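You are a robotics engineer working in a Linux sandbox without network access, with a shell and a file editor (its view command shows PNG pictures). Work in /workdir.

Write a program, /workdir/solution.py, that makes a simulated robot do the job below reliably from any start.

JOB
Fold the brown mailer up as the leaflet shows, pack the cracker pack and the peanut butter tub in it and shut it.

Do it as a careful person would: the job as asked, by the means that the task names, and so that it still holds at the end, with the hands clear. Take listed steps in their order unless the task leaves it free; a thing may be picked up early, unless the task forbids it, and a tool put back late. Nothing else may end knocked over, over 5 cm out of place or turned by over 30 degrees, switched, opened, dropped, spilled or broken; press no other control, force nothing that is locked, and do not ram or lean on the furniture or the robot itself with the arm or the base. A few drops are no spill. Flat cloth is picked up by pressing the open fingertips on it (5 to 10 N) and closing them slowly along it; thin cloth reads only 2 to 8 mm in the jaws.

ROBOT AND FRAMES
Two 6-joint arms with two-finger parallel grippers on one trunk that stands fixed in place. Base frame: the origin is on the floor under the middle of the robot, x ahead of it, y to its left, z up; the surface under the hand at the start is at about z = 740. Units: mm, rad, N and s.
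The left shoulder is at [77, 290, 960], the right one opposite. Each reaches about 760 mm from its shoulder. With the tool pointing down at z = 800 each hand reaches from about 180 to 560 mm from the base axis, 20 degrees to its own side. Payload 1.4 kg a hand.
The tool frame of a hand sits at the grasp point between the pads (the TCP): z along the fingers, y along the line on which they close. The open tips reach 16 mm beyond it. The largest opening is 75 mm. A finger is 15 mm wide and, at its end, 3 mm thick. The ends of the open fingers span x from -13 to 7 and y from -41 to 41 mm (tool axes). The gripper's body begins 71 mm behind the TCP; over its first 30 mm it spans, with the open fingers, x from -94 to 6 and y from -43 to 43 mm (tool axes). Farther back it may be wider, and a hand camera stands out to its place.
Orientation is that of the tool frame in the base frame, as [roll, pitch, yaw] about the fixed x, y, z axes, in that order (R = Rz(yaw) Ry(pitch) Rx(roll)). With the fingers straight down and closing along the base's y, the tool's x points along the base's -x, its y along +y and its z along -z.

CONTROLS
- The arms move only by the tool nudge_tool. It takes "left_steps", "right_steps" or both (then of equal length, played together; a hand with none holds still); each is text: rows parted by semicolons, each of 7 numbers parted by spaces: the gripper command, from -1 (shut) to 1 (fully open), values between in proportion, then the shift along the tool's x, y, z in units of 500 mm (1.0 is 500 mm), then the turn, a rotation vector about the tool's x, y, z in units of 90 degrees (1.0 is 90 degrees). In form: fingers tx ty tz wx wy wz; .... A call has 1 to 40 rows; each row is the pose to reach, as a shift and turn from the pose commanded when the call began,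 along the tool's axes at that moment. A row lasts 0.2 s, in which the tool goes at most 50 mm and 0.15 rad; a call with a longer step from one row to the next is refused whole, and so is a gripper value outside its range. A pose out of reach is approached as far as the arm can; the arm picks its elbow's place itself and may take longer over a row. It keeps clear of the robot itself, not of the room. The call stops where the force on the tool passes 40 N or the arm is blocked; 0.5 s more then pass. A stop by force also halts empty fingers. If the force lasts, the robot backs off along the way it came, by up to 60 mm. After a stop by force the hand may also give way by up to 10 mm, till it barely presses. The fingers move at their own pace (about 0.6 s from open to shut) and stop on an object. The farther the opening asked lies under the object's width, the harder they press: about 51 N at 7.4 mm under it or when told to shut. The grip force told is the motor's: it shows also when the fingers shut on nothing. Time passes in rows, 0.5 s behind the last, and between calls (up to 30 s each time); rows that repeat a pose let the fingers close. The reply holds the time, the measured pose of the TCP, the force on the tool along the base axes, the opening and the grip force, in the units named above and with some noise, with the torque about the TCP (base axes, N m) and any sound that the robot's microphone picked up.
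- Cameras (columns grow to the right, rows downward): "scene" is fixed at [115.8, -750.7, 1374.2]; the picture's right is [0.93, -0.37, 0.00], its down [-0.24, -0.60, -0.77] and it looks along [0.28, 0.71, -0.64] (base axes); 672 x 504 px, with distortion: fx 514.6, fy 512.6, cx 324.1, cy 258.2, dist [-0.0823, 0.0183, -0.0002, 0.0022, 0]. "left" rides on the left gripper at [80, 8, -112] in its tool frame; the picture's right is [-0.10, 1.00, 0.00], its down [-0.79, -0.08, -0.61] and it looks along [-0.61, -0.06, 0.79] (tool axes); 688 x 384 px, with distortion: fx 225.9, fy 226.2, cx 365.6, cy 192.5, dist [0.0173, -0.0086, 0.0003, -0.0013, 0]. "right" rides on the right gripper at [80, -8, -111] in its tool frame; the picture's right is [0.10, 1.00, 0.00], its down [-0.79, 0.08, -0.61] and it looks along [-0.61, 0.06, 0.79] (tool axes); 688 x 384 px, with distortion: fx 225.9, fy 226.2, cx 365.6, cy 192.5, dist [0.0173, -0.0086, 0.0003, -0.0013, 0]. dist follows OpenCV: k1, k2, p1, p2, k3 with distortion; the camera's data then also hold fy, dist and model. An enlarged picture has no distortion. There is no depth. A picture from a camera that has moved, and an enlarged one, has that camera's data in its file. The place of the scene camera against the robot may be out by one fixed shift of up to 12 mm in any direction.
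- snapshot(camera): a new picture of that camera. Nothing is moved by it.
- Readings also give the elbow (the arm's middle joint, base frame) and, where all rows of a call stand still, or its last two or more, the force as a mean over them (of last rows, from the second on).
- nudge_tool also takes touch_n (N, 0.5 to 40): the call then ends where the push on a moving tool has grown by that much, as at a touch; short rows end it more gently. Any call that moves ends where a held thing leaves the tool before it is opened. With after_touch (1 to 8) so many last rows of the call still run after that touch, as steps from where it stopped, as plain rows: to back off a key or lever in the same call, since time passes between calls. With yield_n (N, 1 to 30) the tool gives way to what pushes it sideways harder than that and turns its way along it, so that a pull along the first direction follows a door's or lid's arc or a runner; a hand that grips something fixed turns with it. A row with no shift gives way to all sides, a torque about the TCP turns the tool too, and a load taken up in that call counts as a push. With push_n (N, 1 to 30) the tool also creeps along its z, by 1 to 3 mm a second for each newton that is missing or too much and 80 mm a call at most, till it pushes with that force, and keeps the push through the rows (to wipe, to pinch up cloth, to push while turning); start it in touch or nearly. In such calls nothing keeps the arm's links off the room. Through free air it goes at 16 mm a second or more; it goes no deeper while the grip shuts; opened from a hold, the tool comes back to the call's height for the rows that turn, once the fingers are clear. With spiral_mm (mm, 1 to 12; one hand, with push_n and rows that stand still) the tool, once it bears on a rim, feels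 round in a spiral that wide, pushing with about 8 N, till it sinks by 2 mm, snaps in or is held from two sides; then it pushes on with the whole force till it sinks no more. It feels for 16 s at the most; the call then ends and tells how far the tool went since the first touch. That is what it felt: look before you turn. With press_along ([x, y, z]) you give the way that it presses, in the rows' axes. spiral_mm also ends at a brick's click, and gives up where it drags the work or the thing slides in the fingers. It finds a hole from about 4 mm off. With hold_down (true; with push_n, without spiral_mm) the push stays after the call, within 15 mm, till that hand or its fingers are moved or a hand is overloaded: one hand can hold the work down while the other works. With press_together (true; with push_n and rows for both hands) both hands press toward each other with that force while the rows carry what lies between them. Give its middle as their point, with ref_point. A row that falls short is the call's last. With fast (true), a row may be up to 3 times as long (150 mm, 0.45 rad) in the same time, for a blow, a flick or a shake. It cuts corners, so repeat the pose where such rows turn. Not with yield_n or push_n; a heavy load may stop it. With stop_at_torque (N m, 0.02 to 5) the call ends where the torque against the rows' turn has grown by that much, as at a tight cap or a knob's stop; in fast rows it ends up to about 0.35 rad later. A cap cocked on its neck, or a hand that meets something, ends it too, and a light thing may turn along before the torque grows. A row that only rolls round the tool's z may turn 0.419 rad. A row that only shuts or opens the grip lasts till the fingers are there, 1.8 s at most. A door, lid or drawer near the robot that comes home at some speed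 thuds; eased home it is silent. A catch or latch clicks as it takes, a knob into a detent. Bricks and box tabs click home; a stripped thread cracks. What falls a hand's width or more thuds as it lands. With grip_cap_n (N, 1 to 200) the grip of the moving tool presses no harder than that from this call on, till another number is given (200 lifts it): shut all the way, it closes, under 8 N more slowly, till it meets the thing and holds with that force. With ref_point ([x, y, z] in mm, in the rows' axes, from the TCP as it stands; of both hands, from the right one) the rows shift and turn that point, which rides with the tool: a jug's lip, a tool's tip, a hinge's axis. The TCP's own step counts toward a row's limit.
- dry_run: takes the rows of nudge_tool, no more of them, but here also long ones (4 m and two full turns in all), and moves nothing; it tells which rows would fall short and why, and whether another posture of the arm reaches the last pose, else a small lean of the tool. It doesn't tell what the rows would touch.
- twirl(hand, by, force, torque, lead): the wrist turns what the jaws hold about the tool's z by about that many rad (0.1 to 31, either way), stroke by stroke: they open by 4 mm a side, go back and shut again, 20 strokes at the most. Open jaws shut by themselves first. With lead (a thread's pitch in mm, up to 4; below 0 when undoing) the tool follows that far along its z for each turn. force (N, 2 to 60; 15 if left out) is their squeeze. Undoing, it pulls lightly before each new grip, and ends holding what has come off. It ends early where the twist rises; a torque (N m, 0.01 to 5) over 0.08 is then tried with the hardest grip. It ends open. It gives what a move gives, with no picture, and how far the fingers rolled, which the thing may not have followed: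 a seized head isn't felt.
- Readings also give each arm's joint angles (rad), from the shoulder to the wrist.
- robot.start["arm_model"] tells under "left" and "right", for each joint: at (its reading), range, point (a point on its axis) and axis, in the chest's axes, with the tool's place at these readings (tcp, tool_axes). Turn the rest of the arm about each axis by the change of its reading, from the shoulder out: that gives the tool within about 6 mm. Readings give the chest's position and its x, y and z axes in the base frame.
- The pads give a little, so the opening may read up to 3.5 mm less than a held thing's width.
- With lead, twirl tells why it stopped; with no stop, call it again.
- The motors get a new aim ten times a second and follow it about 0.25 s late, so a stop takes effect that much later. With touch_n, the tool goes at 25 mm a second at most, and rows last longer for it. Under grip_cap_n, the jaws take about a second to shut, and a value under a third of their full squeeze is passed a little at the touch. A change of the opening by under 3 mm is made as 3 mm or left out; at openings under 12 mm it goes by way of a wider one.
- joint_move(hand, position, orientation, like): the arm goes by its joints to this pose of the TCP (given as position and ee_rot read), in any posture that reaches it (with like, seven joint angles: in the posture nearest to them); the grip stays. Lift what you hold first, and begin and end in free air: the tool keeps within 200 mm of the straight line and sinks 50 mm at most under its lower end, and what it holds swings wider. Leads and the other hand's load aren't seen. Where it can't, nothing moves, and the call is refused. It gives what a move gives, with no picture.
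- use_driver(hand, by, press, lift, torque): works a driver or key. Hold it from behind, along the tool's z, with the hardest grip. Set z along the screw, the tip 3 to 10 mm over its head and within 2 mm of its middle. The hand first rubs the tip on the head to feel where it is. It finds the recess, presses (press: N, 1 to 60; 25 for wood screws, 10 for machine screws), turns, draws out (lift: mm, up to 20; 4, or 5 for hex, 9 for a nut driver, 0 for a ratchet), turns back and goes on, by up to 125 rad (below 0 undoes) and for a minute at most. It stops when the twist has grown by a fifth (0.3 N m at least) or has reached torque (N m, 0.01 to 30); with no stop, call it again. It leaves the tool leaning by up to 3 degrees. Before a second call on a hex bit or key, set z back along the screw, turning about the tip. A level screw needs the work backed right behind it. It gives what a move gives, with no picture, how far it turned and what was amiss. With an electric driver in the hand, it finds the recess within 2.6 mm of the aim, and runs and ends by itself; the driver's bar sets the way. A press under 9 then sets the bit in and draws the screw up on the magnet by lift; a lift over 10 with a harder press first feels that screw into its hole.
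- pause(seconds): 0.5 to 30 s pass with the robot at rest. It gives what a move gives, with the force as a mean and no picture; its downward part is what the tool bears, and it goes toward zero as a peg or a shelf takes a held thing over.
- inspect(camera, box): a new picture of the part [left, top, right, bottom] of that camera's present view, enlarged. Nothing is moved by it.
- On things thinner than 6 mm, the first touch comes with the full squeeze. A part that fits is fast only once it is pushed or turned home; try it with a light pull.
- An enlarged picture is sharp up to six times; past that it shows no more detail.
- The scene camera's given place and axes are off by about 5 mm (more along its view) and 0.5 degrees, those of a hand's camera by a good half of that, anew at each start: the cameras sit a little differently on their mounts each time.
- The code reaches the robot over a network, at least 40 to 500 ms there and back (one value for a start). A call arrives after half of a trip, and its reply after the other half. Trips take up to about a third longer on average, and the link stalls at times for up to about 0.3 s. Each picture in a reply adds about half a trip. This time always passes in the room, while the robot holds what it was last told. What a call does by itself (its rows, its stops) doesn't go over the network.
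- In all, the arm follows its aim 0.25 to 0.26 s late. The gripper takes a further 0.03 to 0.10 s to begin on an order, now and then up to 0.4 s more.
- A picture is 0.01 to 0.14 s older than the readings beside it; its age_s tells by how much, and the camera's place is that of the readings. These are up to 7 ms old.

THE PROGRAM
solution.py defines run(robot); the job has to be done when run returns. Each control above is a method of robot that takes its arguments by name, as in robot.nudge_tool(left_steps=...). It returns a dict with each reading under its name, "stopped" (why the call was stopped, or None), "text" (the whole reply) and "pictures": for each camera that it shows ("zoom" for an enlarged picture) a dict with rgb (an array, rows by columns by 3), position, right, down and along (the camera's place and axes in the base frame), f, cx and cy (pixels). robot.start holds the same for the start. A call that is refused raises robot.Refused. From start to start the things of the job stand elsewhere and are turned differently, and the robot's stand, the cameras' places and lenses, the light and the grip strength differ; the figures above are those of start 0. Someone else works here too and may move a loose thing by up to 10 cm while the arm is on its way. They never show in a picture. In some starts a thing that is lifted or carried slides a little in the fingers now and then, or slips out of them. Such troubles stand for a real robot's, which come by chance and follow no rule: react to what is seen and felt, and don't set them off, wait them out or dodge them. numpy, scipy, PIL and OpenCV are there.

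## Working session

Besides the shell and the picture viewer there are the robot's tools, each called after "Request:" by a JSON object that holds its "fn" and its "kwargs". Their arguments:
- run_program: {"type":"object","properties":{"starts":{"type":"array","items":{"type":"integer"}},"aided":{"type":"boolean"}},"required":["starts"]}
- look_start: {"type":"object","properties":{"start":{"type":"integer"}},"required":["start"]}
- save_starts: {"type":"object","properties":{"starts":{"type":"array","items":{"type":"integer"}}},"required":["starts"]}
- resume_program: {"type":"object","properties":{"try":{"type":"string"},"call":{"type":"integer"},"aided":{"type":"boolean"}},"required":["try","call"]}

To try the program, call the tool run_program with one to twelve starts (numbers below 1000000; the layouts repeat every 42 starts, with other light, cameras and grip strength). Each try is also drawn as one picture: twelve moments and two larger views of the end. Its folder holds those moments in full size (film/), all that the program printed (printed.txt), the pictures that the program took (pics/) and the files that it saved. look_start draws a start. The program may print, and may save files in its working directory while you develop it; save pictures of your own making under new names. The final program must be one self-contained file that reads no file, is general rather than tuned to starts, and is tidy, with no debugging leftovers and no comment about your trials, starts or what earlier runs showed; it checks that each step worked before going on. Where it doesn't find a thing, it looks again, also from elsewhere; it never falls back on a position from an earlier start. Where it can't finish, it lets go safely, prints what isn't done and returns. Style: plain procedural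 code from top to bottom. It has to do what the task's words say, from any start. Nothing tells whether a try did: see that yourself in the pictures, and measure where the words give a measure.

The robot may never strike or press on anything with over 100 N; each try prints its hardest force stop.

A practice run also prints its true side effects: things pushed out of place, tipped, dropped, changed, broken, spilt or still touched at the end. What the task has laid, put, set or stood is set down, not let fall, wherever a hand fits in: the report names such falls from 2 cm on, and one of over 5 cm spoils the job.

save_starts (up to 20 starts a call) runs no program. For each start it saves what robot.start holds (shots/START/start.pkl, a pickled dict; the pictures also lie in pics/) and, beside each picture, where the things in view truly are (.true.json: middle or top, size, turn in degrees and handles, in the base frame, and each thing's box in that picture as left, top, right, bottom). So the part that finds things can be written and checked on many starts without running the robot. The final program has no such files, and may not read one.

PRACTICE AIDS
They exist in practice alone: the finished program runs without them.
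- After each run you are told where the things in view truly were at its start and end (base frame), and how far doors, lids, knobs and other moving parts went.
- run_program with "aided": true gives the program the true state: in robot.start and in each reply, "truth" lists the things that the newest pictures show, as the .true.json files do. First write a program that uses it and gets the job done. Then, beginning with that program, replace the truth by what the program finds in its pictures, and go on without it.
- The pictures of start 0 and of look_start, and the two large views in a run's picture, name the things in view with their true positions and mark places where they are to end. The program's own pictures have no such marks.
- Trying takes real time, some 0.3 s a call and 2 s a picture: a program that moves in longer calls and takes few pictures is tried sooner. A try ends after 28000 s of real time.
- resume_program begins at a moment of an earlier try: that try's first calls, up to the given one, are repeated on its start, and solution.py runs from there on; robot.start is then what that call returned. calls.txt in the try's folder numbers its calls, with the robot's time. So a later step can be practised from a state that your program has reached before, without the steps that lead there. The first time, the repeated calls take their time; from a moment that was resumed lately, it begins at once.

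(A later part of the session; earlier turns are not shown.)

Request:
{"fn": "run_program", "kwargs": {"starts": [46,59,50,43,45,47,48,49,53,54,60,56], "aided": true}}

```text
start 46: the program ran to its end; ended at 840 s after 382 calls; force stops 0; side effects: none; picture: runs/090_start46/film.png
truly, at the start (base frame, mm): brown mailer middle [376.0, 96.0, 741.0], turned -98.0 degrees; cracker pack middle [528.0, -313.0, 749.0], turned 111.0 degrees; brown mailer inside top [380.0, 96.0, 743.0], turned -98.0 degrees; peanut butter tub middle [520.0, 369.0, 752.0], turned -90.0 degrees; orange t-shirt middle [415.0, -678.0, 768.0], its own corners (two of the hem, then the upper outer ends) [[417.0, -634.0, 742.0], [405.0, -704.0, 741.0], [481.0, -655.0, 751.0], [445.0, -604.0, 741.0]], the middle of its top edge [449.0, -622.0, 754.0], 19% lying open; brown mailer left inner wall middle [406.0, 312.0, 741.0], turned to 0.0 degrees (shut 90.0, open 0.0); brown mailer left wall top middle [401.0, 275.0, 741.0], turned to 0.0 degrees (shut 90.0, open 0.0); brown mailer right inner wall middle [346.0, -120.0, 741.0], turned to 0.0 degrees (shut 90.0, open 0.0); brown mailer left front ear middle [295.0, 244.0, 741.0], turned to -0.0 degrees (shut 90.0, open 0.0); brown mailer left outer wall middle [395.0, 238.0, 741.0], turned to 0.0 degrees (shut 90.0, open 0.0); brown mailer right wall top middle [351.0, -83.0, 741.0], turned to 0.0 degrees (shut 90.0, open 0.0); brown mailer right outer wall middle [356.0, -46.0, 741.0], turned to 0.0 degrees (shut 90.0, open 0.0)
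truly, at the end (base frame, mm): brown mailer right wall top middle [379.0, -105.0, 811.0], turned to 84.5 degrees (shut 90.0, open 0.0); brown mailer left wall top middle [375.0, 105.0, 811.0], turned to 86.8 degrees (shut 90.0, open 0.0); brown mailer right outer wall middle [379.0, -108.0, 776.0], turned to 89.6 degrees (shut 90.0, open 0.0); brown mailer right inner wall middle [379.0, -101.0, 777.0], turned to 94.9 degrees (shut 90.0, open 0.0); brown mailer left outer wall middle [375.0, 109.0, 776.0], turned to 89.6 degrees (shut 90.0, open 0.0); brown mailer left inner wall middle [375.0, 102.0, 777.0], turned to 92.6 degrees (shut 90.0, open 0.0); brown mailer left lid wing middle [375.0, 97.0, 782.0], turned to 91.7 degrees (shut 90.0, open 0.0); brown mailer lid middle [377.0, 0.0, 808.0], turned to 90.9 degrees (shut 90.0, open 0.0); brown mailer front wall middle [310.0, -1.0, 776.0], turned to 89.2 degrees (shut 90.0, open 0.0); brown mailer tuck flap middle [313.0, -1.0, 775.0], turned to 88.7 degrees (shut 90.0, open 0.0); brown mailer back wall middle [443.0, 2.0, 776.0], turned to 91.1 degrees (shut 90.0, open 0.0); orange t-shirt middle [415.0, -678.0, 768.0], its own corners (two of the hem, then the upper outer ends) [[417.0, -634.0, 742.0], [405.0, -704.0, 741.0], [481.0, -655.0, 751.0], [445.0, -604.0, 741.0]], the middle of its top edge [449.0, -622.0, 754.0], 19% lying open
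truly, parts that move: brown mailer left inner wall turns from 90 (shut) to 0 (open) degrees: 0 at the start, -0.1 to 109.8 on the way, 92.6 at the end; brown mailer left wall top turns from 90 (shut) to 0 (open) degrees: 0 at the start, 0 to 98.4 on the way, 86.8 at the end; brown mailer right inner wall turns from 90 (shut) to 0 (open) degrees: 0 at the start, -0.1 to 111.2 on the way, 94.9 at the end; brown mailer left front ear turns from 90 (shut) to 0 (open) degrees: -0 at the start, -41.5 to 162.6 on the way, 89.6 at the end; brown mailer left outer wall turns from 90 (shut) to 0 (open) degrees: 0 at the start, -0.1 to 90.4 on the way, 89.6 at the end; brown mailer right wall top turns from 90 (shut) to 0 (open) degrees: 0 at the start, 0 to 99.4 on the way, 84.5 at the end; brown mailer right outer wall turns from 90 (shut) to 0 (open) degrees: 0 at the start, 0 to 90.4 on the way, 89.6 at the end; brown mailer front wall turns from 90 (shut) to 0 (open) degrees: 0 at the start, 0 to 149.3 on the way, 89.2 at the end
The mailer is folded, packed and shut.

start 59: the program ran to its end; ended at 927 s after 449 calls; force stops 0; side effects: none; picture: runs/090_start59/film.png
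truly, at the start (base frame, mm): brown mailer middle [325.0, 25.0, 741.0], turned -79.0 degrees; cracker pack middle [478.0, -321.0, 749.0], turned 4.0 degrees; brown mailer inside top [329.0, 26.0, 743.0], turned -79.0 degrees; peanut butter tub middle [433.0, 307.0, 752.0], turned -96.0 degrees; brown mailer right outer wall middle [353.0, -115.0, 741.0], turned to 0.0 degrees (shut 90.0, open 0.0); brown mailer right wall top middle [360.0, -153.0, 741.0], turned to 0.0 degrees (shut 90.0, open 0.0); brown mailer right front ear middle [254.0, -127.0, 741.0], turned to -0.0 degrees (shut 90.0, open 0.0); brown mailer right inner wall middle [368.0, -189.0, 741.0], turned to 0.0 degrees (shut 90.0, open 0.0); brown mailer right back ear middle [449.0, -88.0, 741.0], turned to 0.0 degrees (shut 90.0, open 0.0); brown mailer front wall middle [226.0, 5.0, 741.0], turned to 0.0 degrees (shut 90.0, open 0.0); brown mailer back wall middle [424.0, 45.0, 741.0], turned to -0.0 degrees (shut 90.0, open 0.0); brown mailer right lid wing middle [547.0, -56.0, 741.0], turned to 0.0 degrees (shut 90.0, open 0.0); brown mailer lid middle [521.0, 64.0, 741.0], turned to 0.0 degrees (shut 90.0, open 0.0); brown mailer left front ear middle [200.0, 138.0, 741.0], turned to -0.0 degrees (shut 90.0, open 0.0); brown mailer left inner wall middle [282.0, 239.0, 741.0], turned to 0.0 degrees (shut 90.0, open 0.0); brown mailer left outer wall middle [297.0, 165.0, 741.0], turned to 0.0 degrees (shut 90.0, open 0.0)
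truly, at the end (base frame, mm): brown mailer right wall top middle [364.0, -107.0, 811.0], turned to 87.7 degrees (shut 90.0, open 0.0); brown mailer right outer wall middle [364.0, -111.0, 776.0], turned to 89.6 degrees (shut 90.0, open 0.0); brown mailer right lid wing middle [364.0, -100.0, 782.0], turned to 89.2 degrees (shut 90.0, open 0.0); brown mailer right inner wall middle [364.0, -104.0, 777.0], turned to 91.7 degrees (shut 90.0, open 0.0); brown mailer left wall top middle [362.0, 103.0, 811.0], turned to 89.7 degrees (shut 90.0, open 0.0); brown mailer left outer wall middle [362.0, 106.0, 776.0], turned to 89.6 degrees (shut 90.0, open 0.0); brown mailer left inner wall middle [362.0, 99.0, 777.0], turned to 89.7 degrees (shut 90.0, open 0.0); brown mailer left lid wing middle [363.0, 94.0, 782.0], turned to 91.1 degrees (shut 90.0, open 0.0); brown mailer lid middle [363.0, -2.0, 808.0], turned to 90.9 degrees (shut 90.0, open 0.0); brown mailer front wall middle [296.0, -3.0, 776.0], turned to 89.2 degrees (shut 90.0, open 0.0); brown mailer tuck flap middle [299.0, -3.0, 775.0], turned to 88.7 degrees (shut 90.0, open 0.0); brown mailer back wall middle [429.0, -2.0, 776.0], turned to 91.1 degrees (shut 90.0, open 0.0)
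truly, parts that move: brown mailer right outer wall turns from 90 (shut) to 0 (open) degrees: 0 at the start, 0 to 90.4 on the way, 89.6 at the end; brown mailer right wall top turns from 90 (shut) to 0 (open) degrees: 0 at the start, 0 to 98.4 on the way, 87.7 at the end; brown mailer right front ear turns from 90 (shut) to 0 (open) degrees: -0 at the start, -41.8 to 159.1 on the way, 89.6 at the end; brown mailer right inner wall turns from 90 (shut) to 0 (open) degrees: 0 at the start, -0.1 to 107.2 on the way, 91.7 at the end; brown mailer right back ear turns from 90 (shut) to 0 (open) degrees: 0 at the start, 0 to 153.3 on the way, 89.6 at the end; brown mailer front wall turns from 90 (shut) to 0 (open) degrees: 0 at the start, 0 to 150.9 on the way, 89.2 at the end; brown mailer back wall turns from 90 (shut) to 0 (open) degrees: -0 at the start, -0 to 91.1 on the way, 91.1 at the end; brown mailer right lid wing turns from 90 (shut) to 0 (open) degrees: 0 at the start, 0 to 160.2 on the way, 89.2 at the end
The mailer is folded, packed and shut.

start 50: the program ran to its end; ended at 796 s after 383 calls; force stops 0; side effects: none; picture: runs/090_start50/film.png
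truly, at the start (base frame, mm): brown mailer middle [440.0, -165.0, 741.0], turned -127.0 degrees; cracker pack middle [516.0, -529.0, 749.0], turned -79.0 degrees; brown mailer inside top [443.0, -167.0, 743.0], turned -127.0 degrees; peanut butter tub middle [531.0, 210.0, 752.0], turned -53.0 degrees; brown mailer right inner wall middle [308.0, -338.0, 741.0], turned to 0.0 degrees (shut 90.0, open 0.0); orange t-shirt middle [465.0, -828.0, 768.0], its own corners (two of the hem, then the upper outer ends) [[467.0, -784.0, 742.0], [455.0, -854.0, 741.0], [531.0, -805.0, 751.0], [495.0, -754.0, 741.0]], the middle of its top edge [499.0, -772.0, 754.0], 19% lying open; brown mailer right wall top middle [331.0, -308.0, 741.0], turned to 0.0 degrees (shut 90.0, open 0.0); brown mailer right back ear middle [438.0, -332.0, 741.0], turned to 0.0 degrees (shut 90.0, open 0.0); brown mailer right outer wall middle [354.0, -278.0, 741.0], turned to 0.0 degrees (shut 90.0, open 0.0); brown mailer right lid wing middle [526.0, -384.0, 741.0], turned to 0.0 degrees (shut 90.0, open 0.0); brown mailer right front ear middle [279.0, -212.0, 741.0], turned to -0.0 degrees (shut 90.0, open 0.0)
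truly, at the end (base frame, mm): brown mailer left wall top middle [396.0, 98.0, 811.0], turned to 86.9 degrees (shut 90.0, open 0.0); brown mailer right wall top middle [387.0, -112.0, 810.0], turned to 91.0 degrees (shut 90.0, open 0.0); brown mailer left outer wall middle [396.0, 101.0, 776.0], turned to 89.6 degrees (shut 90.0, open 0.0); brown mailer right outer wall middle [387.0, -116.0, 776.0], turned to 89.6 degrees (shut 90.0, open 0.0); brown mailer left inner wall middle [396.0, 94.0, 777.0], turned to 92.5 degrees (shut 90.0, open 0.0); brown mailer left lid wing middle [396.0, 90.0, 782.0], turned to 89.2 degrees (shut 90.0, open 0.0); brown mailer right lid wing middle [387.0, -105.0, 782.0], turned to 89.2 degrees (shut 90.0, open 0.0); brown mailer right inner wall middle [387.0, -109.0, 776.0], turned to 88.4 degrees (shut 90.0, open 0.0); brown mailer lid middle [392.0, -7.0, 808.0], turned to 90.9 degrees (shut 90.0, open 0.0); brown mailer front wall middle [325.0, -4.0, 776.0], turned to 89.2 degrees (shut 90.0, open 0.0); brown mailer tuck flap middle [328.0, -5.0, 775.0], turned to 88.7 degrees (shut 90.0, open 0.0); brown mailer back wall middle [457.0, -10.0, 776.0], turned to 91.1 degrees (shut 90.0, open 0.0)
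truly, parts that move: brown mailer right inner wall turns from 90 (shut) to 0 (open) degrees: 0 at the start, -0.1 to 100.1 on the way, 88.4 at the end; brown mailer right wall top turns from 90 (shut) to 0 (open) degrees: 0 at the start, 0 to 98.3 on the way, 91 at the end; brown mailer right back ear turns from 90 (shut) to 0 (open) degrees: 0 at the start, -0.1 to 171.7 on the way, 89.6 at the end; brown mailer right outer wall turns from 90 (shut) to 0 (open) degrees: 0 at the start, 0 to 90.4 on the way, 89.6 at the end; brown mailer right lid wing turns from 90 (shut) to 0 (open) degrees: 0 at the start, 0 to 162.4 on the way, 89.2 at the end; brown mailer right front ear turns from 90 (shut) to 0 (open) degrees: -0 at the start, -41.6 to 161.2 on the way, 89.6 at the end; brown mailer front wall turns from 90 (shut) to 0 (open) degrees: 0 at the start, 0 to 149.1 on the way, 89.2 at the end; brown mailer left front ear turns from 90 (shut) to 0 (open) degrees: -0 at the start, -41.6 to 168.9 on the way, 89.6 at the end
The mailer is folded, packed and shut.

start 43: the program ran to its end; ended at 951 s after 452 calls; force stops 0; side effects: none; picture: runs/090_start43/film.png
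truly, at the start (base frame, mm): brown mailer middle [350.0, 84.0, 741.0], turned -88.0 degrees; cracker pack middle [416.0, -354.0, 749.0], turned 106.0 degrees; brown mailer inside top [354.0, 84.0, 743.0], turned -88.0 degrees; peanut butter tub middle [471.0, 325.0, 752.0], turned -73.0 degrees; brown mailer right wall top middle [356.0, -97.0, 741.0], turned to 0.0 degrees (shut 90.0, open 0.0); brown mailer right inner wall middle [357.0, -134.0, 741.0], turned to 0.0 degrees (shut 90.0, open 0.0); brown mailer right outer wall middle [355.0, -59.0, 741.0], turned to 0.0 degrees (shut 90.0, open 0.0); brown mailer right front ear middle [255.0, -54.0, 741.0], turned to -0.0 degrees (shut 90.0, open 0.0); brown mailer right back ear middle [454.0, -47.0, 741.0], turned to 0.0 degrees (shut 90.0, open 0.0); brown mailer front wall middle [249.0, 80.0, 741.0], turned to 0.0 degrees (shut 90.0, open 0.0); brown mailer left inner wall middle [342.0, 302.0, 741.0], turned to 0.0 degrees (shut 90.0, open 0.0); brown mailer back wall middle [451.0, 88.0, 741.0], turned to -0.0 degrees (shut 90.0, open 0.0); brown mailer right lid wing middle [555.0, -32.0, 741.0], turned to 0.0 degrees (shut 90.0, open 0.0); brown mailer left wall top middle [343.0, 265.0, 741.0], turned to 0.0 degrees (shut 90.0, open 0.0); brown mailer left front ear middle [245.0, 215.0, 741.0], turned to -0.0 degrees (shut 90.0, open 0.0); brown mailer left outer wall middle [345.0, 227.0, 741.0], turned to 0.0 degrees (shut 90.0, open 0.0)
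truly, at the end (base frame, mm): brown mailer right wall top middle [371.0, -111.0, 811.0], turned to 87.5 degrees (shut 90.0, open 0.0); brown mailer right outer wall middle [371.0, -114.0, 776.0], turned to 89.6 degrees (shut 90.0, open 0.0); brown mailer right inner wall middle [371.0, -107.0, 777.0], turned to 91.9 degrees (shut 90.0, open 0.0); brown mailer left wall top middle [369.0, 99.0, 811.0], turned to 88.6 degrees (shut 90.0, open 0.0); brown mailer left outer wall middle [369.0, 103.0, 776.0], turned to 89.6 degrees (shut 90.0, open 0.0); brown mailer left inner wall middle [369.0, 96.0, 777.0], turned to 90.8 degrees (shut 90.0, open 0.0); brown mailer left lid wing middle [369.0, 92.0, 782.0], turned to 89.2 degrees (shut 90.0, open 0.0); brown mailer lid middle [370.0, -6.0, 808.0], turned to 90.9 degrees (shut 90.0, open 0.0); brown mailer front wall middle [303.0, -6.0, 776.0], turned to 89.2 degrees (shut 90.0, open 0.0); brown mailer tuck flap middle [306.0, -6.0, 775.0], turned to 88.7 degrees (shut 90.0, open 0.0); brown mailer back wall middle [436.0, -5.0, 776.0], turned to 91.1 degrees (shut 90.0, open 0.0)
truly, parts that move: brown mailer right wall top turns from 90 (shut) to 0 (open) degrees: 0 at the start, 0 to 98.8 on the way, 87.5 at the end; brown mailer right inner wall turns from 90 (shut) to 0 (open) degrees: 0 at the start, -0.1 to 110.8 on the way, 91.9 at the end; brown mailer right outer wall turns from 90 (shut) to 0 (open) degrees: 0 at the start, 0 to 90.4 on the way, 89.6 at the end; brown mailer right front ear turns from 90 (shut) to 0 (open) degrees: -0 at the start, -41.7 to 163 on the way, 89.6 at the end; brown mailer right back ear turns from 90 (shut) to 0 (open) degrees: 0 at the start, 0 to 168.4 on the way, 89.6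 at the end; brown mailer front wall turns from 90 (shut) to 0 (open) degrees: 0 at the start, 0 to 149 on the way, 89.2 at the end; brown mailer left inner wall turns from 90 (shut) to 0 (open) degrees: 0 at the start, 0 to 108.9 on the way, 90.8 at the end; brown mailer back wall turns from 90 (shut) to 0 (open) degrees: -0 at the start, -0 to 91.1 on the way, 91.1 at the end
The mailer is folded, packed and shut.

start 45: the program ran to its end; ended at 834 s after 417 calls; force stops 0; side effects: none; picture: runs/090_start45/film.png
truly, at the start (base frame, mm): brown mailer middle [360.0, -91.0, 741.0], turned -77.0 degrees; cracker pack middle [471.0, -479.0, 749.0], turned 159.0 degrees; brown mailer inside top [364.0, -90.0, 743.0], turned -77.0 degrees; peanut butter tub middle [479.0, 244.0, 752.0], turned -102.0 degrees; brown mailer right front ear middle [293.0, -245.0, 741.0], turned to -0.0 degrees (shut 90.0, open 0.0); brown mailer right outer wall middle [392.0, -230.0, 741.0], turned to 0.0 degrees (shut 90.0, open 0.0); brown mailer right wall top middle [401.0, -267.0, 741.0], turned to 0.0 degrees (shut 90.0, open 0.0); brown mailer right inner wall middle [409.0, -303.0, 741.0], turned to 0.0 degrees (shut 90.0, open 0.0); brown mailer front wall middle [262.0, -113.0, 741.0], turned to 0.0 degrees (shut 90.0, open 0.0); brown mailer right back ear middle [487.0, -200.0, 741.0], turned to 0.0 degrees (shut 90.0, open 0.0); brown mailer back wall middle [458.0, -68.0, 741.0], turned to -0.0 degrees (shut 90.0, open 0.0); brown mailer left front ear middle [232.0, 18.0, 741.0], turned to -0.0 degrees (shut 90.0, open 0.0); brown mailer right lid wing middle [584.0, -165.0, 741.0], turned to 0.0 degrees (shut 90.0, open 0.0);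 brown mailer left outer wall middle [327.0, 49.0, 741.0], turned to 0.0 degrees (shut 90.0, open 0.0); brown mailer lid middle [555.0, -45.0, 741.0], turned to 0.0 degrees (shut 90.0, open 0.0); brown mailer left back ear middle [426.0, 63.0, 741.0], turned to 0.0 degrees (shut 90.0, open 0.0)
truly, at the end (base frame, mm): brown mailer left wall top middle [373.0, 120.0, 811.0], turned to 85.9 degrees (shut 90.0, open 0.0); brown mailer left outer wall middle [373.0, 124.0, 776.0], turned to 89.6 degrees (shut 90.0, open 0.0); brown mailer right wall top middle [373.0, -90.0, 811.0], turned to 86.7 degrees (shut 90.0, open 0.0); brown mailer left inner wall middle [373.0, 117.0, 777.0], turned to 93.5 degrees (shut 90.0, open 0.0); brown mailer left lid wing middle [374.0, 112.0, 782.0], turned to 89.7 degrees (shut 90.0, open 0.0); brown mailer right outer wall middle [373.0, -93.0, 776.0], turned to 89.6 degrees (shut 90.0, open 0.0); brown mailer right inner wall middle [373.0, -86.0, 777.0], turned to 92.7 degrees (shut 90.0, open 0.0); brown mailer lid middle [373.0, 15.0, 808.0], turned to 90.9 degrees (shut 90.0, open 0.0); brown mailer front wall middle [306.0, 15.0, 776.0], turned to 89.2 degrees (shut 90.0, open 0.0); brown mailer tuck flap middle [309.0, 15.0, 775.0], turned to 88.7 degrees (shut 90.0, open 0.0); brown mailer back wall middle [439.0, 15.0, 776.0], turned to 91.1 degrees (shut 90.0, open 0.0)
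truly, parts that move: brown mailer right front ear turns from 90 (shut) to 0 (open) degrees: -0 at the start, -41.6 to 164.1 on the way, 89.6 at the end; brown mailer right outer wall turns from 90 (shut) to 0 (open) degrees: 0 at the start, 0 to 90.4 on the way, 89.6 at the end; brown mailer right wall top turns from 90 (shut) to 0 (open) degrees: 0 at the start, 0 to 98.7 on the way, 86.7 at the end; brown mailer right inner wall turns from 90 (shut) to 0 (open) degrees: 0 at the start, -0.1 to 110 on the way, 92.7 at the end; brown mailer front wall turns from 90 (shut) to 0 (open) degrees: 0 at the start, 0 to 149.7 on the way, 89.2 at the end; brown mailer right back ear turns from 90 (shut) to 0 (open) degrees: 0 at the start, 0 to 165.2 on the way, 89.6 at the end; brown mailer back wall turns from 90 (shut) to 0 (open) degrees: -0 at the start, -0 to 91.1 on the way, 91.1 at the end; brown mailer left front ear turns from 90 (shut) to 0 (open) degrees: -0 at the start, -41.6 to 164 on the way, 89.6 at the end
The mailer is folded, packed and shut.

start 47: the program ran to its end; ended at 820 s after 404 calls; force stops 1, the hardest at 40 N; side effects: none; picture: runs/090_start47/film.png
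truly, at the start (base frame, mm): brown mailer middle [361.0, 54.0, 741.0], turned -76.0 degrees; cracker pack middle [479.0, -313.0, 749.0], turned -153.0 degrees; brown mailer inside top [365.0, 55.0, 743.0], turned -76.0 degrees; peanut butter tub middle [466.0, 395.0, 752.0], turned -111.0 degrees; brown mailer right front ear middle [296.0, -101.0, 741.0], turned to -0.0 degrees (shut 90.0, open 0.0); brown mailer right outer wall middle [395.0, -85.0, 741.0], turned to 0.0 degrees (shut 90.0, open 0.0); brown mailer right wall top middle [404.0, -121.0, 741.0], turned to 0.0 degrees (shut 90.0, open 0.0); brown mailer right inner wall middle [413.0, -158.0, 741.0], turned to 0.0 degrees (shut 90.0, open 0.0); brown mailer front wall middle [263.0, 30.0, 741.0], turned to 0.0 degrees (shut 90.0, open 0.0); brown mailer right back ear middle [490.0, -53.0, 741.0], turned to 0.0 degrees (shut 90.0, open 0.0); brown mailer back wall middle [459.0, 78.0, 741.0], turned to -0.0 degrees (shut 90.0, open 0.0); brown mailer right lid wing middle [586.0, -17.0, 741.0], turned to 0.0 degrees (shut 90.0, open 0.0); brown mailer left inner wall middle [309.0, 266.0, 741.0], turned to 0.0 degrees (shut 90.0, open 0.0); brown mailer left front ear middle [232.0, 162.0, 741.0], turned to -0.0 degrees (shut 90.0, open 0.0); brown mailer left outer wall middle [327.0, 193.0, 741.0], turned to 0.0 degrees (shut 90.0, open 0.0); brown mailer left wall top middle [318.0, 230.0, 741.0], turned to 0.0 degrees (shut 90.0, open 0.0)
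truly, at the end (base frame, mm): brown mailer middle [400.0, -3.0, 741.0], turned -94.0 degrees; brown mailer right wall top middle [393.0, -108.0, 811.0], turned to 86.3 degrees (shut 90.0, open 0.0); brown mailer right outer wall middle [393.0, -111.0, 776.0], turned to 89.6 degrees (shut 90.0, open 0.0); brown mailer left wall top middle [408.0, 102.0, 811.0], turned to 86.9 degrees (shut 90.0, open 0.0); brown mailer right inner wall middle [393.0, -104.0, 777.0], turned to 93.1 degrees (shut 90.0, open 0.0); brown mailer left outer wall middle [408.0, 105.0, 776.0], turned to 89.6 degrees (shut 90.0, open 0.0); brown mailer left inner wall middle [407.0, 98.0, 777.0], turned to 92.5 degrees (shut 90.0, open 0.0); brown mailer left lid wing middle [407.0, 94.0, 782.0], turned to 89.2 degrees (shut 90.0, open 0.0); brown mailer lid middle [401.0, -3.0, 808.0], turned to 90.9 degrees (shut 90.0, open 0.0); brown mailer front wall middle [333.0, 2.0, 776.0], turned to 89.2 degrees (shut 90.0, open 0.0); brown mailer tuck flap middle [336.0, 1.0, 775.0], turned to 88.7 degrees (shut 90.0, open 0.0); brown mailer back wall middle [466.0, -7.0, 776.0], turned to 91.1 degrees (shut 90.0, open 0.0); orange t-shirt middle [365.0, -678.0, 768.0], its own corners (two of the hem, then the upper outer ends) [[367.0, -634.0, 742.0], [355.0, -704.0, 741.0], [431.0, -655.0, 751.0], [395.0, -604.0, 741.0]], the middle of its top edge [399.0, -622.0, 754.0], 19% lying open
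truly, parts that move: brown mailer right front ear turns from 90 (shut) to 0 (open) degrees: -0 at the start, -41 to 166.2 on the way, 89.6 at the end; brown mailer right outer wall turns from 90 (shut) to 0 (open) degrees: 0 at the start, 0 to 90.4 on the way, 89.6 at the end; brown mailer right wall top turns from 90 (shut) to 0 (open) degrees: 0 at the start, 0 to 98.5 on the way, 86.3 at the end; brown mailer right inner wall turns from 90 (shut) to 0 (open) degrees: 0 at the start, -0.1 to 107 on the way, 93.1 at the end; brown mailer front wall turns from 90 (shut) to 0 (open) degrees: 0 at the start, 0 to 148.5 on the way, 89.2 at the end; brown mailer right back ear turns from 90 (shut) to 0 (open) degrees: 0 at the start, 0 to 164.4 on the way, 89.6 at the end; brown mailer back wall turns from 90 (shut) to 0 (open) degrees: -0 at the start, -0.4 to 91.1 on the way, 91.1 at the end; brown mailer right lid wing turns from 90 (shut) to 0 (open) degrees: 0 at the start, 0 to 163.6 on the way, 90.9 at the end
The mailer is folded, packed and shut.

start 48: the program ran to its end; ended at 794 s after 366 calls; force stops 0; side effects: none; picture: runs/090_start48/film.png
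truly, at the start (base frame, mm): brown mailer middle [390.0, 78.0, 741.0], turned -99.0 degrees; cracker pack middle [444.0, -242.0, 749.0], turned -5.0 degrees; brown mailer inside top [394.0, 77.0, 743.0], turned -99.0 degrees; peanut butter tub middle [437.0, 383.0, 752.0], turned -126.0 degrees; brown mailer right wall top middle [363.0, -101.0, 741.0], turned to 0.0 degrees (shut 90.0, open 0.0); brown mailer right outer wall middle [369.0, -63.0, 741.0], turned to 0.0 degrees (shut 90.0, open 0.0); brown mailer right inner wall middle [358.0, -138.0, 741.0], turned to 0.0 degrees (shut 90.0, open 0.0); brown mailer right front ear middle [272.0, -41.0, 741.0], turned to -0.0 degrees (shut 90.0, open 0.0); brown mailer right back ear middle [469.0, -70.0, 741.0], turned to 0.0 degrees (shut 90.0, open 0.0); brown mailer front wall middle [291.0, 93.0, 741.0], turned to 0.0 degrees (shut 90.0, open 0.0); brown mailer back wall middle [490.0, 63.0, 741.0], turned to -0.0 degrees (shut 90.0, open 0.0); brown mailer right lid wing middle [571.0, -74.0, 741.0], turned to 0.0 degrees (shut 90.0, open 0.0); brown mailer lid middle [589.0, 48.0, 741.0], turned to 0.0 degrees (shut 90.0, open 0.0); brown mailer left front ear middle [312.0, 226.0, 741.0], turned to -0.0 degrees (shut 90.0, open 0.0); brown mailer left outer wall middle [412.0, 219.0, 741.0], turned to 0.0 degrees (shut 90.0, open 0.0); brown mailer left inner wall middle [423.0, 294.0, 741.0], turned to 0.0 degrees (shut 90.0, open 0.0)
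truly, at the end (base frame, mm): brown mailer middle [369.0, 1.0, 741.0], turned -88.0 degrees; brown mailer right wall top middle [372.0, -104.0, 811.0], turned to 87.9 degrees (shut 90.0, open 0.0); brown mailer left wall top middle [366.0, 107.0, 811.0], turned to 89.3 degrees (shut 90.0, open 0.0); brown mailer right outer wall middle [372.0, -107.0, 776.0], turned to 89.6 degrees (shut 90.0, open 0.0); brown mailer right inner wall middle [372.0, -100.0, 777.0], turned to 91.5 degrees (shut 90.0, open 0.0); brown mailer left outer wall middle [366.0, 110.0, 776.0], turned to 89.6 degrees (shut 90.0, open 0.0); brown mailer left inner wall middle [366.0, 103.0, 777.0], turned to 90.1 degrees (shut 90.0, open 0.0); brown mailer left lid wing middle [367.0, 99.0, 782.0], turned to 89.2 degrees (shut 90.0, open 0.0); orange t-shirt middle [365.0, -628.0, 768.0], its own corners (two of the hem, then the upper outer ends) [[367.0, -584.0, 742.0], [355.0, -654.0, 741.0], [431.0, -605.0, 751.0], [395.0, -554.0, 741.0]], the middle of its top edge [399.0, -572.0, 754.0], 19% lying open; brown mailer lid middle [370.0, 1.0, 808.0], turned to 90.9 degrees (shut 90.0, open 0.0); brown mailer front wall middle [302.0, 0.0, 776.0], turned to 89.2 degrees (shut 90.0, open 0.0); brown mailer tuck flap middle [305.0, 0.0, 775.0], turned to 88.7 degrees (shut 90.0, open 0.0); brown mailer back wall middle [435.0, 3.0, 776.0], turned to 91.1 degrees (shut 90.0, open 0.0)
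truly, parts that move: brown mailer right wall top turns from 90 (shut) to 0 (open) degrees: 0 at the start, 0 to 98.7 on the way, 87.9 at the end; brown mailer right outer wall turns from 90 (shut) to 0 (open) degrees: 0 at the start, -0.1 to 90.4 on the way, 89.6 at the end; brown mailer right inner wall turns from 90 (shut) to 0 (open) degrees: 0 at the start, -0.1 to 110 on the way, 91.5 at the end; brown mailer right front ear turns from 90 (shut) to 0 (open) degrees: -0 at the start, -41.7 to 160.6 on the way, 89.6 at the end; brown mailer right back ear turns from 90 (shut) to 0 (open) degrees: 0 at the start, 0 to 167.7 on the way, 89.6 at the end; brown mailer front wall turns from 90 (shut) to 0 (open) degrees: 0 at the start, 0 to 150.1 on the way, 89.2 at the end; brown mailer back wall turns from 90 (shut) to 0 (open) degrees: -0 at the start, -0.2 to 91.1 on the way, 91.1 at the end; brown mailer right lid wing turns from 90 (shut) to 0 (open) degrees: 0 at the start, 0 to 161.6 on the way, 89.2 at the end
The mailer is folded, packed and shut.

start 49: the program ran to its end; ended at 948 s after 429 calls; force stops 0; side effects: none; picture: runs/090_start49/film.png
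truly, at the start (base frame, mm): brown mailer middle [313.0, 48.0, 741.0], turned -69.0 degrees; cracker pack middle [407.0, -247.0, 749.0], turned 20.0 degrees; brown mailer inside top [317.0, 50.0, 743.0], turned -69.0 degrees; peanut butter tub middle [392.0, 415.0, 752.0], turned -124.0 degrees; brown mailer left back ear middle [358.0, 210.0, 741.0], turned to 0.0 degrees (shut 90.0, open 0.0); brown mailer left outer wall middle [262.0, 182.0, 741.0], turned to 0.0 degrees (shut 90.0, open 0.0); brown mailer left wall top middle [248.0, 217.0, 741.0], turned to 0.0 degrees (shut 90.0, open 0.0); brown mailer left lid wing middle [457.0, 235.0, 741.0], turned to 0.0 degrees (shut 90.0, open 0.0); brown mailer back wall middle [407.0, 85.0, 741.0], turned to -0.0 degrees (shut 90.0, open 0.0); brown mailer left inner wall middle [235.0, 252.0, 741.0], turned to 0.0 degrees (shut 90.0, open 0.0); brown mailer right front ear middle [268.0, -113.0, 741.0], turned to -0.0 degrees (shut 90.0, open 0.0); brown mailer front wall middle [219.0, 12.0, 741.0], turned to 0.0 degrees (shut 90.0, open 0.0); brown mailer right outer wall middle [364.0, -85.0, 741.0], turned to 0.0 degrees (shut 90.0, open 0.0); brown mailer lid middle [500.0, 120.0, 741.0], turned to 0.0 degrees (shut 90.0, open 0.0); brown mailer right wall top middle [377.0, -120.0, 741.0], turned to 0.0 degrees (shut 90.0, open 0.0); brown mailer left front ear middle [171.0, 139.0, 741.0], turned to -0.0 degrees (shut 90.0, open 0.0)
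truly, at the end (base frame, mm): brown mailer left wall top middle [375.0, 109.0, 811.0], turned to 86.4 degrees (shut 90.0, open 0.0); brown mailer right wall top middle [372.0, -102.0, 811.0], turned to 86.0 degrees (shut 90.0, open 0.0); brown mailer left outer wall middle [375.0, 112.0, 776.0], turned to 89.6 degrees (shut 90.0, open 0.0); brown mailer left inner wall middle [375.0, 105.0, 777.0], turned to 93.0 degrees (shut 90.0, open 0.0); brown mailer left lid wing middle [375.0, 100.0, 782.0], turned to 91.4 degrees (shut 90.0, open 0.0); brown mailer right outer wall middle [372.0, -105.0, 776.0], turned to 89.6 degrees (shut 90.0, open 0.0); brown mailer right inner wall middle [372.0, -98.0, 777.0], turned to 93.4 degrees (shut 90.0, open 0.0); orange t-shirt middle [315.0, -628.0, 768.0], its own corners (two of the hem, then the upper outer ends) [[317.0, -584.0, 742.0], [305.0, -654.0, 741.0], [381.0, -605.0, 751.0], [345.0, -554.0, 741.0]], the middle of its top edge [349.0, -572.0, 754.0], 19% lying open; brown mailer lid middle [374.0, 4.0, 808.0], turned to 90.9 degrees (shut 90.0, open 0.0); brown mailer front wall middle [306.0, 4.0, 776.0], turned to 89.2 degrees (shut 90.0, open 0.0); brown mailer tuck flap middle [309.0, 4.0, 775.0], turned to 88.7 degrees (shut 90.0, open 0.0); brown mailer back wall middle [439.0, 3.0, 776.0], turned to 91.1 degrees (shut 90.0, open 0.0)
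truly, parts that move: brown mailer left back ear turns from 90 (shut) to 0 (open) degrees: 0 at the start, 0 to 127.9 on the way, 89.6 at the end; brown mailer left outer wall turns from 90 (shut) to 0 (open) degrees: 0 at the start, 0 to 90.4 on the way, 89.6 at the end; brown mailer left wall top turns from 90 (shut) to 0 (open) degrees: 0 at the start, 0 to 98.7 on the way, 86.4 at the end; brown mailer left lid wing turns from 90 (shut) to 0 (open) degrees: 0 at the start, -0.7 to 165.7 on the way, 91.4 at the end; brown mailer back wall turns from 90 (shut) to 0 (open) degrees: -0 at the start, -0 to 91.1 on the way, 91.1 at the end; brown mailer left inner wall turns from 90 (shut) to 0 (open) degrees: 0 at the start, -0.1 to 111.1 on the way, 93 at the end; brown mailer right front ear turns from 90 (shut) to 0 (open) degrees: -0 at the start, -42 to 169.2 on the way, 89.6 at the end; brown mailer front wall turns from 90 (shut) to 0 (open) degrees: 0 at the start, 0 to 151 on the way, 89.2 at the end
The mailer is folded, packed and shut.

start 53: the program ran to its end; ended at 513 s after 241 calls; force stops 0; side effects: none; picture: runs/090_start53/film.png
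truly, at the start (base frame, mm): brown mailer middle [426.0, 3.0, 741.0], turned -57.0 degrees; cracker pack middle [443.0, -452.0, 749.0], turned -103.0 degrees; brown mailer inside top [429.0, 6.0, 743.0], turned -57.0 degrees; peanut butter tub middle [451.0, 248.0, 752.0], turned -118.0 degrees; orange t-shirt middle [365.0, -778.0, 768.0], its own corners (two of the hem, then the upper outer ends) [[367.0, -734.0, 742.0], [355.0, -804.0, 741.0], [431.0, -755.0, 751.0], [395.0, -704.0, 741.0]], the middle of its top edge [399.0, -722.0, 754.0], 19% lying open; brown mailer left inner wall middle [308.0, 187.0, 741.0], turned to 0.0 degrees (shut 90.0, open 0.0); brown mailer left wall top middle [328.0, 155.0, 741.0], turned to 0.0 degrees (shut 90.0, open 0.0); brown mailer left back ear middle [436.0, 171.0, 741.0], turned to 0.0 degrees (shut 90.0, open 0.0); brown mailer left outer wall middle [348.0, 124.0, 741.0], turned to 0.0 degrees (shut 90.0, open 0.0); brown mailer left lid wing middle [528.0, 216.0, 741.0], turned to 0.0 degrees (shut 90.0, open 0.0); brown mailer right front ear middle [415.0, -164.0, 741.0], turned to -0.0 degrees (shut 90.0, open 0.0)
truly, at the end (base frame, mm): brown mailer middle [389.0, 18.0, 741.0], turned -96.0 degrees; cracker pack middle [443.0, -452.0, 749.0], turned -103.0 degrees; brown mailer inside top [393.0, 18.0, 743.0], turned -96.0 degrees; peanut butter tub middle [436.0, 370.0, 752.0], turned -118.0 degrees; brown mailer right inner wall middle [368.0, -163.0, 807.0], turned to 3.4 degrees (shut 90.0, open 0.0); brown mailer left inner wall middle [413.0, 235.0, 742.0], turned to -0.1 degrees (shut 90.0, open 0.0); brown mailer right wall top middle [369.0, -154.0, 770.0], turned to 51.4 degrees (shut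 90.0, open 0.0); brown mailer left wall top middle [409.0, 198.0, 742.0], turned to 0.0 degrees (shut 90.0, open 0.0); brown mailer left front ear middle [365.0, 127.0, 774.0], turned to 89.0 degrees (shut 90.0, open 0.0); brown mailer left outer wall middle [404.0, 161.0, 742.0], turned to 0.0 degrees (shut 90.0, open 0.0); brown mailer right outer wall middle [373.0, -121.0, 754.0], turned to 21.7 degrees (shut 90.0, open 0.0); brown mailer right front ear middle [342.0, -82.0, 774.0], turned to 90.2 degrees (shut 90.0, open 0.0); brown mailer left back ear middle [474.0, 112.0, 785.0], turned to 94.2 degrees (shut 90.0, open 0.0); brown mailer right back ear middle [451.0, -93.0, 786.0], turned to 92.5 degrees (shut 90.0, open 0.0); brown mailer right lid wing middle [548.0, -123.0, 823.0], turned to 0.1 degrees (shut 90.0, open 0.0); brown mailer front wall middle [324.0, 26.0, 776.0], turned to 91.9 degrees (shut 90.0, open 0.0)
truly, parts that move: brown mailer left inner wall turns from 90 (shut) to 0 (open) degrees: 0 at the start, -0.1 to 0 on the way, -0.1 at the end; brown mailer left wall top turns from 90 (shut) to 0 (open) degrees: 0 at the start, 0 to 0.2 on the way, 0 at the end; brown mailer left back ear turns from 90 (shut) to 0 (open) degrees: 0 at the start, 0 to 165.6 on the way, 94.2 at the end; brown mailer left outer wall turns from 90 (shut) to 0 (open) degrees: 0 at the start, 0 to 3.4 on the way, 0 at the end; brown mailer left lid wing turns from 90 (shut) to 0 (open) degrees: 0 at the start, 0 to 0.3 on the way, 0.3 at the end; brown mailer right front ear turns from 90 (shut) to 0 (open) degrees: -0 at the start, -41.4 to 164.8 on the way, 90.2 at the end; brown mailer front wall turns from 90 (shut) to 0 (open) degrees: 0 at the start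, 0 to 149.7 on the way, 91.9 at the end; brown mailer left front ear turns from 90 (shut) to 0 (open) degrees: -0 at the start, -41.4 to 161 on the way, 89 at the end
Not done: the tabs of the right wall did not click into their slots

start 54: the program ran to its end; ended at 916 s after 391 calls; force stops 1, the hardest at 40 N; side effects: none; picture: runs/090_start54/film.png
truly, at the start (base frame, mm): brown mailer middle [365.0, -39.0, 741.0], turned -123.0 degrees; cracker pack middle [425.0, -411.0, 749.0], turned 67.0 degrees; brown mailer inside top [369.0, -41.0, 743.0], turned -123.0 degrees; peanut butter tub middle [357.0, 249.0, 752.0], turned -66.0 degrees; brown mailer right outer wall middle [287.0, -159.0, 741.0], turned to 0.0 degrees (shut 90.0, open 0.0); brown mailer right wall top middle [266.0, -190.0, 741.0], turned to 0.0 degrees (shut 90.0, open 0.0); brown mailer front wall middle [281.0, 16.0, 741.0], turned to 0.0 degrees (shut 90.0, open 0.0); brown mailer right inner wall middle [246.0, -221.0, 741.0], turned to 0.0 degrees (shut 90.0, open 0.0); brown mailer right back ear middle [375.0, -206.0, 741.0], turned to 0.0 degrees (shut 90.0, open 0.0); brown mailer left front ear middle [356.0, 129.0, 741.0], turned to -0.0 degrees (shut 90.0, open 0.0); brown mailer right front ear middle [208.0, -97.0, 741.0], turned to -0.0 degrees (shut 90.0, open 0.0); brown mailer back wall middle [450.0, -94.0, 741.0], turned to -0.0 degrees (shut 90.0, open 0.0); brown mailer left outer wall middle [444.0, 81.0, 741.0], turned to 0.0 degrees (shut 90.0, open 0.0); brown mailer right lid wing middle [467.0, -252.0, 741.0], turned to 0.0 degrees (shut 90.0, open 0.0); brown mailer left wall top middle [464.0, 113.0, 741.0], turned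 to 0.0 degrees (shut 90.0, open 0.0); brown mailer left inner wall middle [485.0, 144.0, 741.0], turned to 0.0 degrees (shut 90.0, open 0.0)
truly, at the end (base frame, mm): brown mailer left wall top middle [375.0, 99.0, 811.0], turned to 90.2 degrees (shut 90.0, open 0.0); brown mailer right wall top middle [370.0, -111.0, 811.0], turned to 90.4 degrees (shut 90.0, open 0.0); brown mailer right outer wall middle [370.0, -114.0, 776.0], turned to 89.6 degrees (shut 90.0, open 0.0); brown mailer left outer wall middle [375.0, 103.0, 776.0], turned to 89.6 degrees (shut 90.0, open 0.0); brown mailer left lid wing middle [375.0, 92.0, 782.0], turned to 89.2 degrees (shut 90.0, open 0.0); brown mailer left inner wall middle [375.0, 96.0, 776.0], turned to 89.2 degrees (shut 90.0, open 0.0); brown mailer right inner wall middle [371.0, -107.0, 776.0], turned to 89.0 degrees (shut 90.0, open 0.0); brown mailer lid middle [373.0, -6.0, 808.0], turned to 90.9 degrees (shut 90.0, open 0.0); brown mailer front wall middle [306.0, -5.0, 776.0], turned to 89.2 degrees (shut 90.0, open 0.0); brown mailer tuck flap middle [309.0, -5.0, 775.0], turned to 88.7 degrees (shut 90.0, open 0.0); brown mailer back wall middle [438.0, -7.0, 776.0], turned to 91.1 degrees (shut 90.0, open 0.0)
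truly, parts that move: brown mailer right outer wall turns from 90 (shut) to 0 (open) degrees: 0 at the start, 0 to 90.4 on the way, 89.6 at the end; brown mailer right wall top turns from 90 (shut) to 0 (open) degrees: 0 at the start, 0 to 99.7 on the way, 90.4 at the end; brown mailer front wall turns from 90 (shut) to 0 (open) degrees: 0 at the start, 0 to 153.8 on the way, 89.2 at the end; brown mailer right inner wall turns from 90 (shut) to 0 (open) degrees: 0 at the start, -0.1 to 99.3 on the way, 89 at the end; brown mailer right back ear turns from 90 (shut) to 0 (open) degrees: 0 at the start, -0.1 to 156.2 on the way, 89.6 at the end; brown mailer left front ear turns from 90 (shut) to 0 (open) degrees: -0 at the start, -49.9 to 161.5 on the way, 89.6 at the end; brown mailer right front ear turns from 90 (shut) to 0 (open) degrees: -0 at the start, -49.9 to 164.2 on the way, 89.6 at the end; brown mailer back wall turns from 90 (shut) to 0 (open) degrees: -0 at the start, -0.1 to 91.1 on the way, 91.1 at the end
The mailer is folded, packed and shut.

start 60: the program ran to its end; ended at 802 s after 386 calls; force stops 0; side effects: none; picture: runs/090_start60/film.png
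truly, at the start (base frame, mm): brown mailer middle [443.0, 67.0, 741.0], turned -51.0 degrees; cracker pack middle [488.0, -254.0, 749.0], turned 137.0 degrees; brown mailer inside top [446.0, 69.0, 743.0], turned -51.0 degrees; peanut butter tub middle [482.0, 360.0, 752.0], turned -60.0 degrees; orange t-shirt middle [415.0, -678.0, 768.0], its own corners (two of the hem, then the upper outer ends) [[417.0, -634.0, 742.0], [405.0, -704.0, 741.0], [481.0, -655.0, 751.0], [445.0, -604.0, 741.0]], the middle of its top edge [449.0, -622.0, 754.0], 19% lying open; brown mailer left inner wall middle [306.0, 237.0, 741.0], turned to 0.0 degrees (shut 90.0, open 0.0); brown mailer left lid wing middle [522.0, 289.0, 741.0], turned to 0.0 degrees (shut 90.0, open 0.0); brown mailer left wall top middle [329.0, 207.0, 741.0], turned to 0.0 degrees (shut 90.0, open 0.0); brown mailer left back ear middle [435.0, 234.0, 741.0], turned to 0.0 degrees (shut 90.0, open 0.0); brown mailer left outer wall middle [353.0, 178.0, 741.0], turned to 0.0 degrees (shut 90.0, open 0.0)
truly, at the end (base frame, mm): brown mailer right wall top middle [366.0, -107.0, 811.0], turned to 88.0 degrees (shut 90.0, open 0.0); brown mailer left wall top middle [385.0, 103.0, 811.0], turned to 84.8 degrees (shut 90.0, open 0.0); brown mailer right outer wall middle [366.0, -110.0, 776.0], turned to 89.6 degrees (shut 90.0, open 0.0); brown mailer right inner wall middle [367.0, -103.0, 777.0], turned to 91.4 degrees (shut 90.0, open 0.0); brown mailer left outer wall middle [385.0, 106.0, 776.0], turned to 89.6 degrees (shut 90.0, open 0.0); brown mailer left inner wall middle [384.0, 99.0, 777.0], turned to 94.5 degrees (shut 90.0, open 0.0); brown mailer left lid wing middle [384.0, 94.0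, 782.0], turned to 91.6 degrees (shut 90.0, open 0.0); brown mailer lid middle [376.0, -2.0, 808.0], turned to 90.9 degrees (shut 90.0, open 0.0); brown mailer front wall middle [309.0, 4.0, 776.0], turned to 89.3 degrees (shut 90.0, open 0.0); brown mailer tuck flap middle [312.0, 4.0, 775.0], turned to 88.7 degrees (shut 90.0, open 0.0); brown mailer back wall middle [441.0, -8.0, 776.0], turned to 91.1 degrees (shut 90.0, open 0.0); orange t-shirt middle [415.0, -678.0, 768.0], its own corners (two of the hem, then the upper outer ends) [[417.0, -634.0, 742.0], [405.0, -704.0, 741.0], [481.0, -655.0, 751.0], [445.0, -604.0, 741.0]], the middle of its top edge [449.0, -622.0, 754.0], 19% lying open
truly, parts that move: brown mailer left inner wall turns from 90 (shut) to 0 (open) degrees: 0 at the start, -0.1 to 111 on the way, 94.5 at the end; brown mailer left lid wing turns from 90 (shut) to 0 (open) degrees: 0 at the start, 0 to 163.6 on the way, 91.6 at the end; brown mailer left wall top turns from 90 (shut) to 0 (open) degrees: 0 at the start, 0 to 98.3 on the way, 84.8 at the end; brown mailer left back ear turns from 90 (shut) to 0 (open) degrees: 0 at the start, 0 to 171 on the way, 89.6 at the end; brown mailer left outer wall turns from 90 (shut) to 0 (open) degrees: 0 at the start, -0.1 to 90.4 on the way, 89.6 at the end; brown mailer left front ear turns from 90 (shut) to 0 (open) degrees: -0 at the start, -41.4 to 165.6 on the way, 89.6 at the end; brown mailer right front ear turns from 90 (shut) to 0 (open) degrees: -0 at the start, -41.4 to 165.6 on the way, 89.6 at the end; brown mailer front wall turns from 90 (shut) to 0 (open) degrees: 0 at the start, 0 to 148.8 on the way, 89.3 at the end
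The mailer is folded, packed and shut.

start 56: the program ran to its end; ended at 779 s after 377 calls; force stops 0; side effects: none; picture: runs/090_start56/film.png
truly, at the start (base frame, mm): brown mailer middle [380.0, -71.0, 741.0], turned -79.0 degrees; cracker pack middle [527.0, -400.0, 749.0], turned -108.0 degrees; brown mailer inside top [384.0, -70.0, 743.0], turned -79.0 degrees; peanut butter tub middle [514.0, 230.0, 752.0], turned -109.0 degrees; brown mailer right front ear middle [308.0, -222.0, 741.0], turned to -0.0 degrees (shut 90.0, open 0.0); brown mailer front wall middle [281.0, -90.0, 741.0], turned to 0.0 degrees (shut 90.0, open 0.0); brown mailer right outer wall middle [407.0, -211.0, 741.0], turned to 0.0 degrees (shut 90.0, open 0.0); brown mailer right wall top middle [414.0, -248.0, 741.0], turned to 0.0 degrees (shut 90.0, open 0.0); brown mailer right inner wall middle [421.0, -285.0, 741.0], turned to 0.0 degrees (shut 90.0, open 0.0); brown mailer left front ear middle [256.0, 43.0, 741.0], turned to -0.0 degrees (shut 90.0, open 0.0); brown mailer right back ear middle [503.0, -184.0, 741.0], turned to 0.0 degrees (shut 90.0, open 0.0); brown mailer back wall middle [479.0, -51.0, 741.0], turned to -0.0 degrees (shut 90.0, open 0.0); brown mailer left outer wall middle [352.0, 70.0, 741.0], turned to 0.0 degrees (shut 90.0, open 0.0); brown mailer left wall top middle [345.0, 107.0, 741.0], turned to 0.0 degrees (shut 90.0, open 0.0); brown mailer left inner wall middle [338.0, 143.0, 741.0], turned to 0.0 degrees (shut 90.0, open 0.0); brown mailer left back ear middle [452.0, 81.0, 741.0], turned to 0.0 degrees (shut 90.0, open 0.0)
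truly, at the end (base frame, mm): brown mailer left wall top middle [377.0, 108.0, 811.0], turned to 89.1 degrees (shut 90.0, open 0.0); brown mailer right wall top middle [371.0, -102.0, 810.0], turned to 90.6 degrees (shut 90.0, open 0.0); brown mailer left outer wall middle [377.0, 111.0, 776.0], turned to 89.6 degrees (shut 90.0, open 0.0); brown mailer right outer wall middle [371.0, -106.0, 776.0], turned to 89.6 degrees (shut 90.0, open 0.0); brown mailer left lid wing middle [377.0, 100.0, 782.0], turned to 89.2 degrees (shut 90.0, open 0.0); brown mailer left inner wall middle [377.0, 104.0, 777.0], turned to 90.3 degrees (shut 90.0, open 0.0); brown mailer right inner wall middle [372.0, -99.0, 776.0], turned to 88.8 degrees (shut 90.0, open 0.0); brown mailer lid middle [374.0, 3.0, 808.0], turned to 90.9 degrees (shut 90.0, open 0.0); brown mailer front wall middle [307.0, 5.0, 776.0], turned to 89.2 degrees (shut 90.0, open 0.0); brown mailer tuck flap middle [310.0, 4.0, 775.0], turned to 88.7 degrees (shut 90.0, open 0.0); brown mailer back wall middle [440.0, 1.0, 776.0], turned to 91.1 degrees (shut 90.0, open 0.0)
truly, parts that move: brown mailer right front ear turns from 90 (shut) to 0 (open) degrees: -0 at the start, -41.6 to 162.4 on the way, 89.6 at the end; brown mailer front wall turns from 90 (shut) to 0 (open) degrees: 0 at the start, 0 to 149.7 on the way, 89.2 at the end; brown mailer right outer wall turns from 90 (shut) to 0 (open) degrees: 0 at the start, 0 to 90.4 on the way, 89.6 at the end; brown mailer right wall top turns from 90 (shut) to 0 (open) degrees: 0 at the start, 0 to 98.8 on the way, 90.6 at the end; brown mailer right inner wall turns from 90 (shut) to 0 (open) degrees: 0 at the start, -0.1 to 99.9 on the way, 88.8 at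 the end; brown mailer left front ear turns from 90 (shut) to 0 (open) degrees: -0 at the start, -41.6 to 165.1 on the way, 89.6 at the end; brown mailer right back ear turns from 90 (shut) to 0 (open) degrees: 0 at the start, 0 to 164.3 on the way, 89.6 at the end; brown mailer back wall turns from 90 (shut) to 0 (open) degrees: -0 at the start, -0.1 to 91.1 on the way, 91.1 at the end
The mailer is folded, packed and shut.
```

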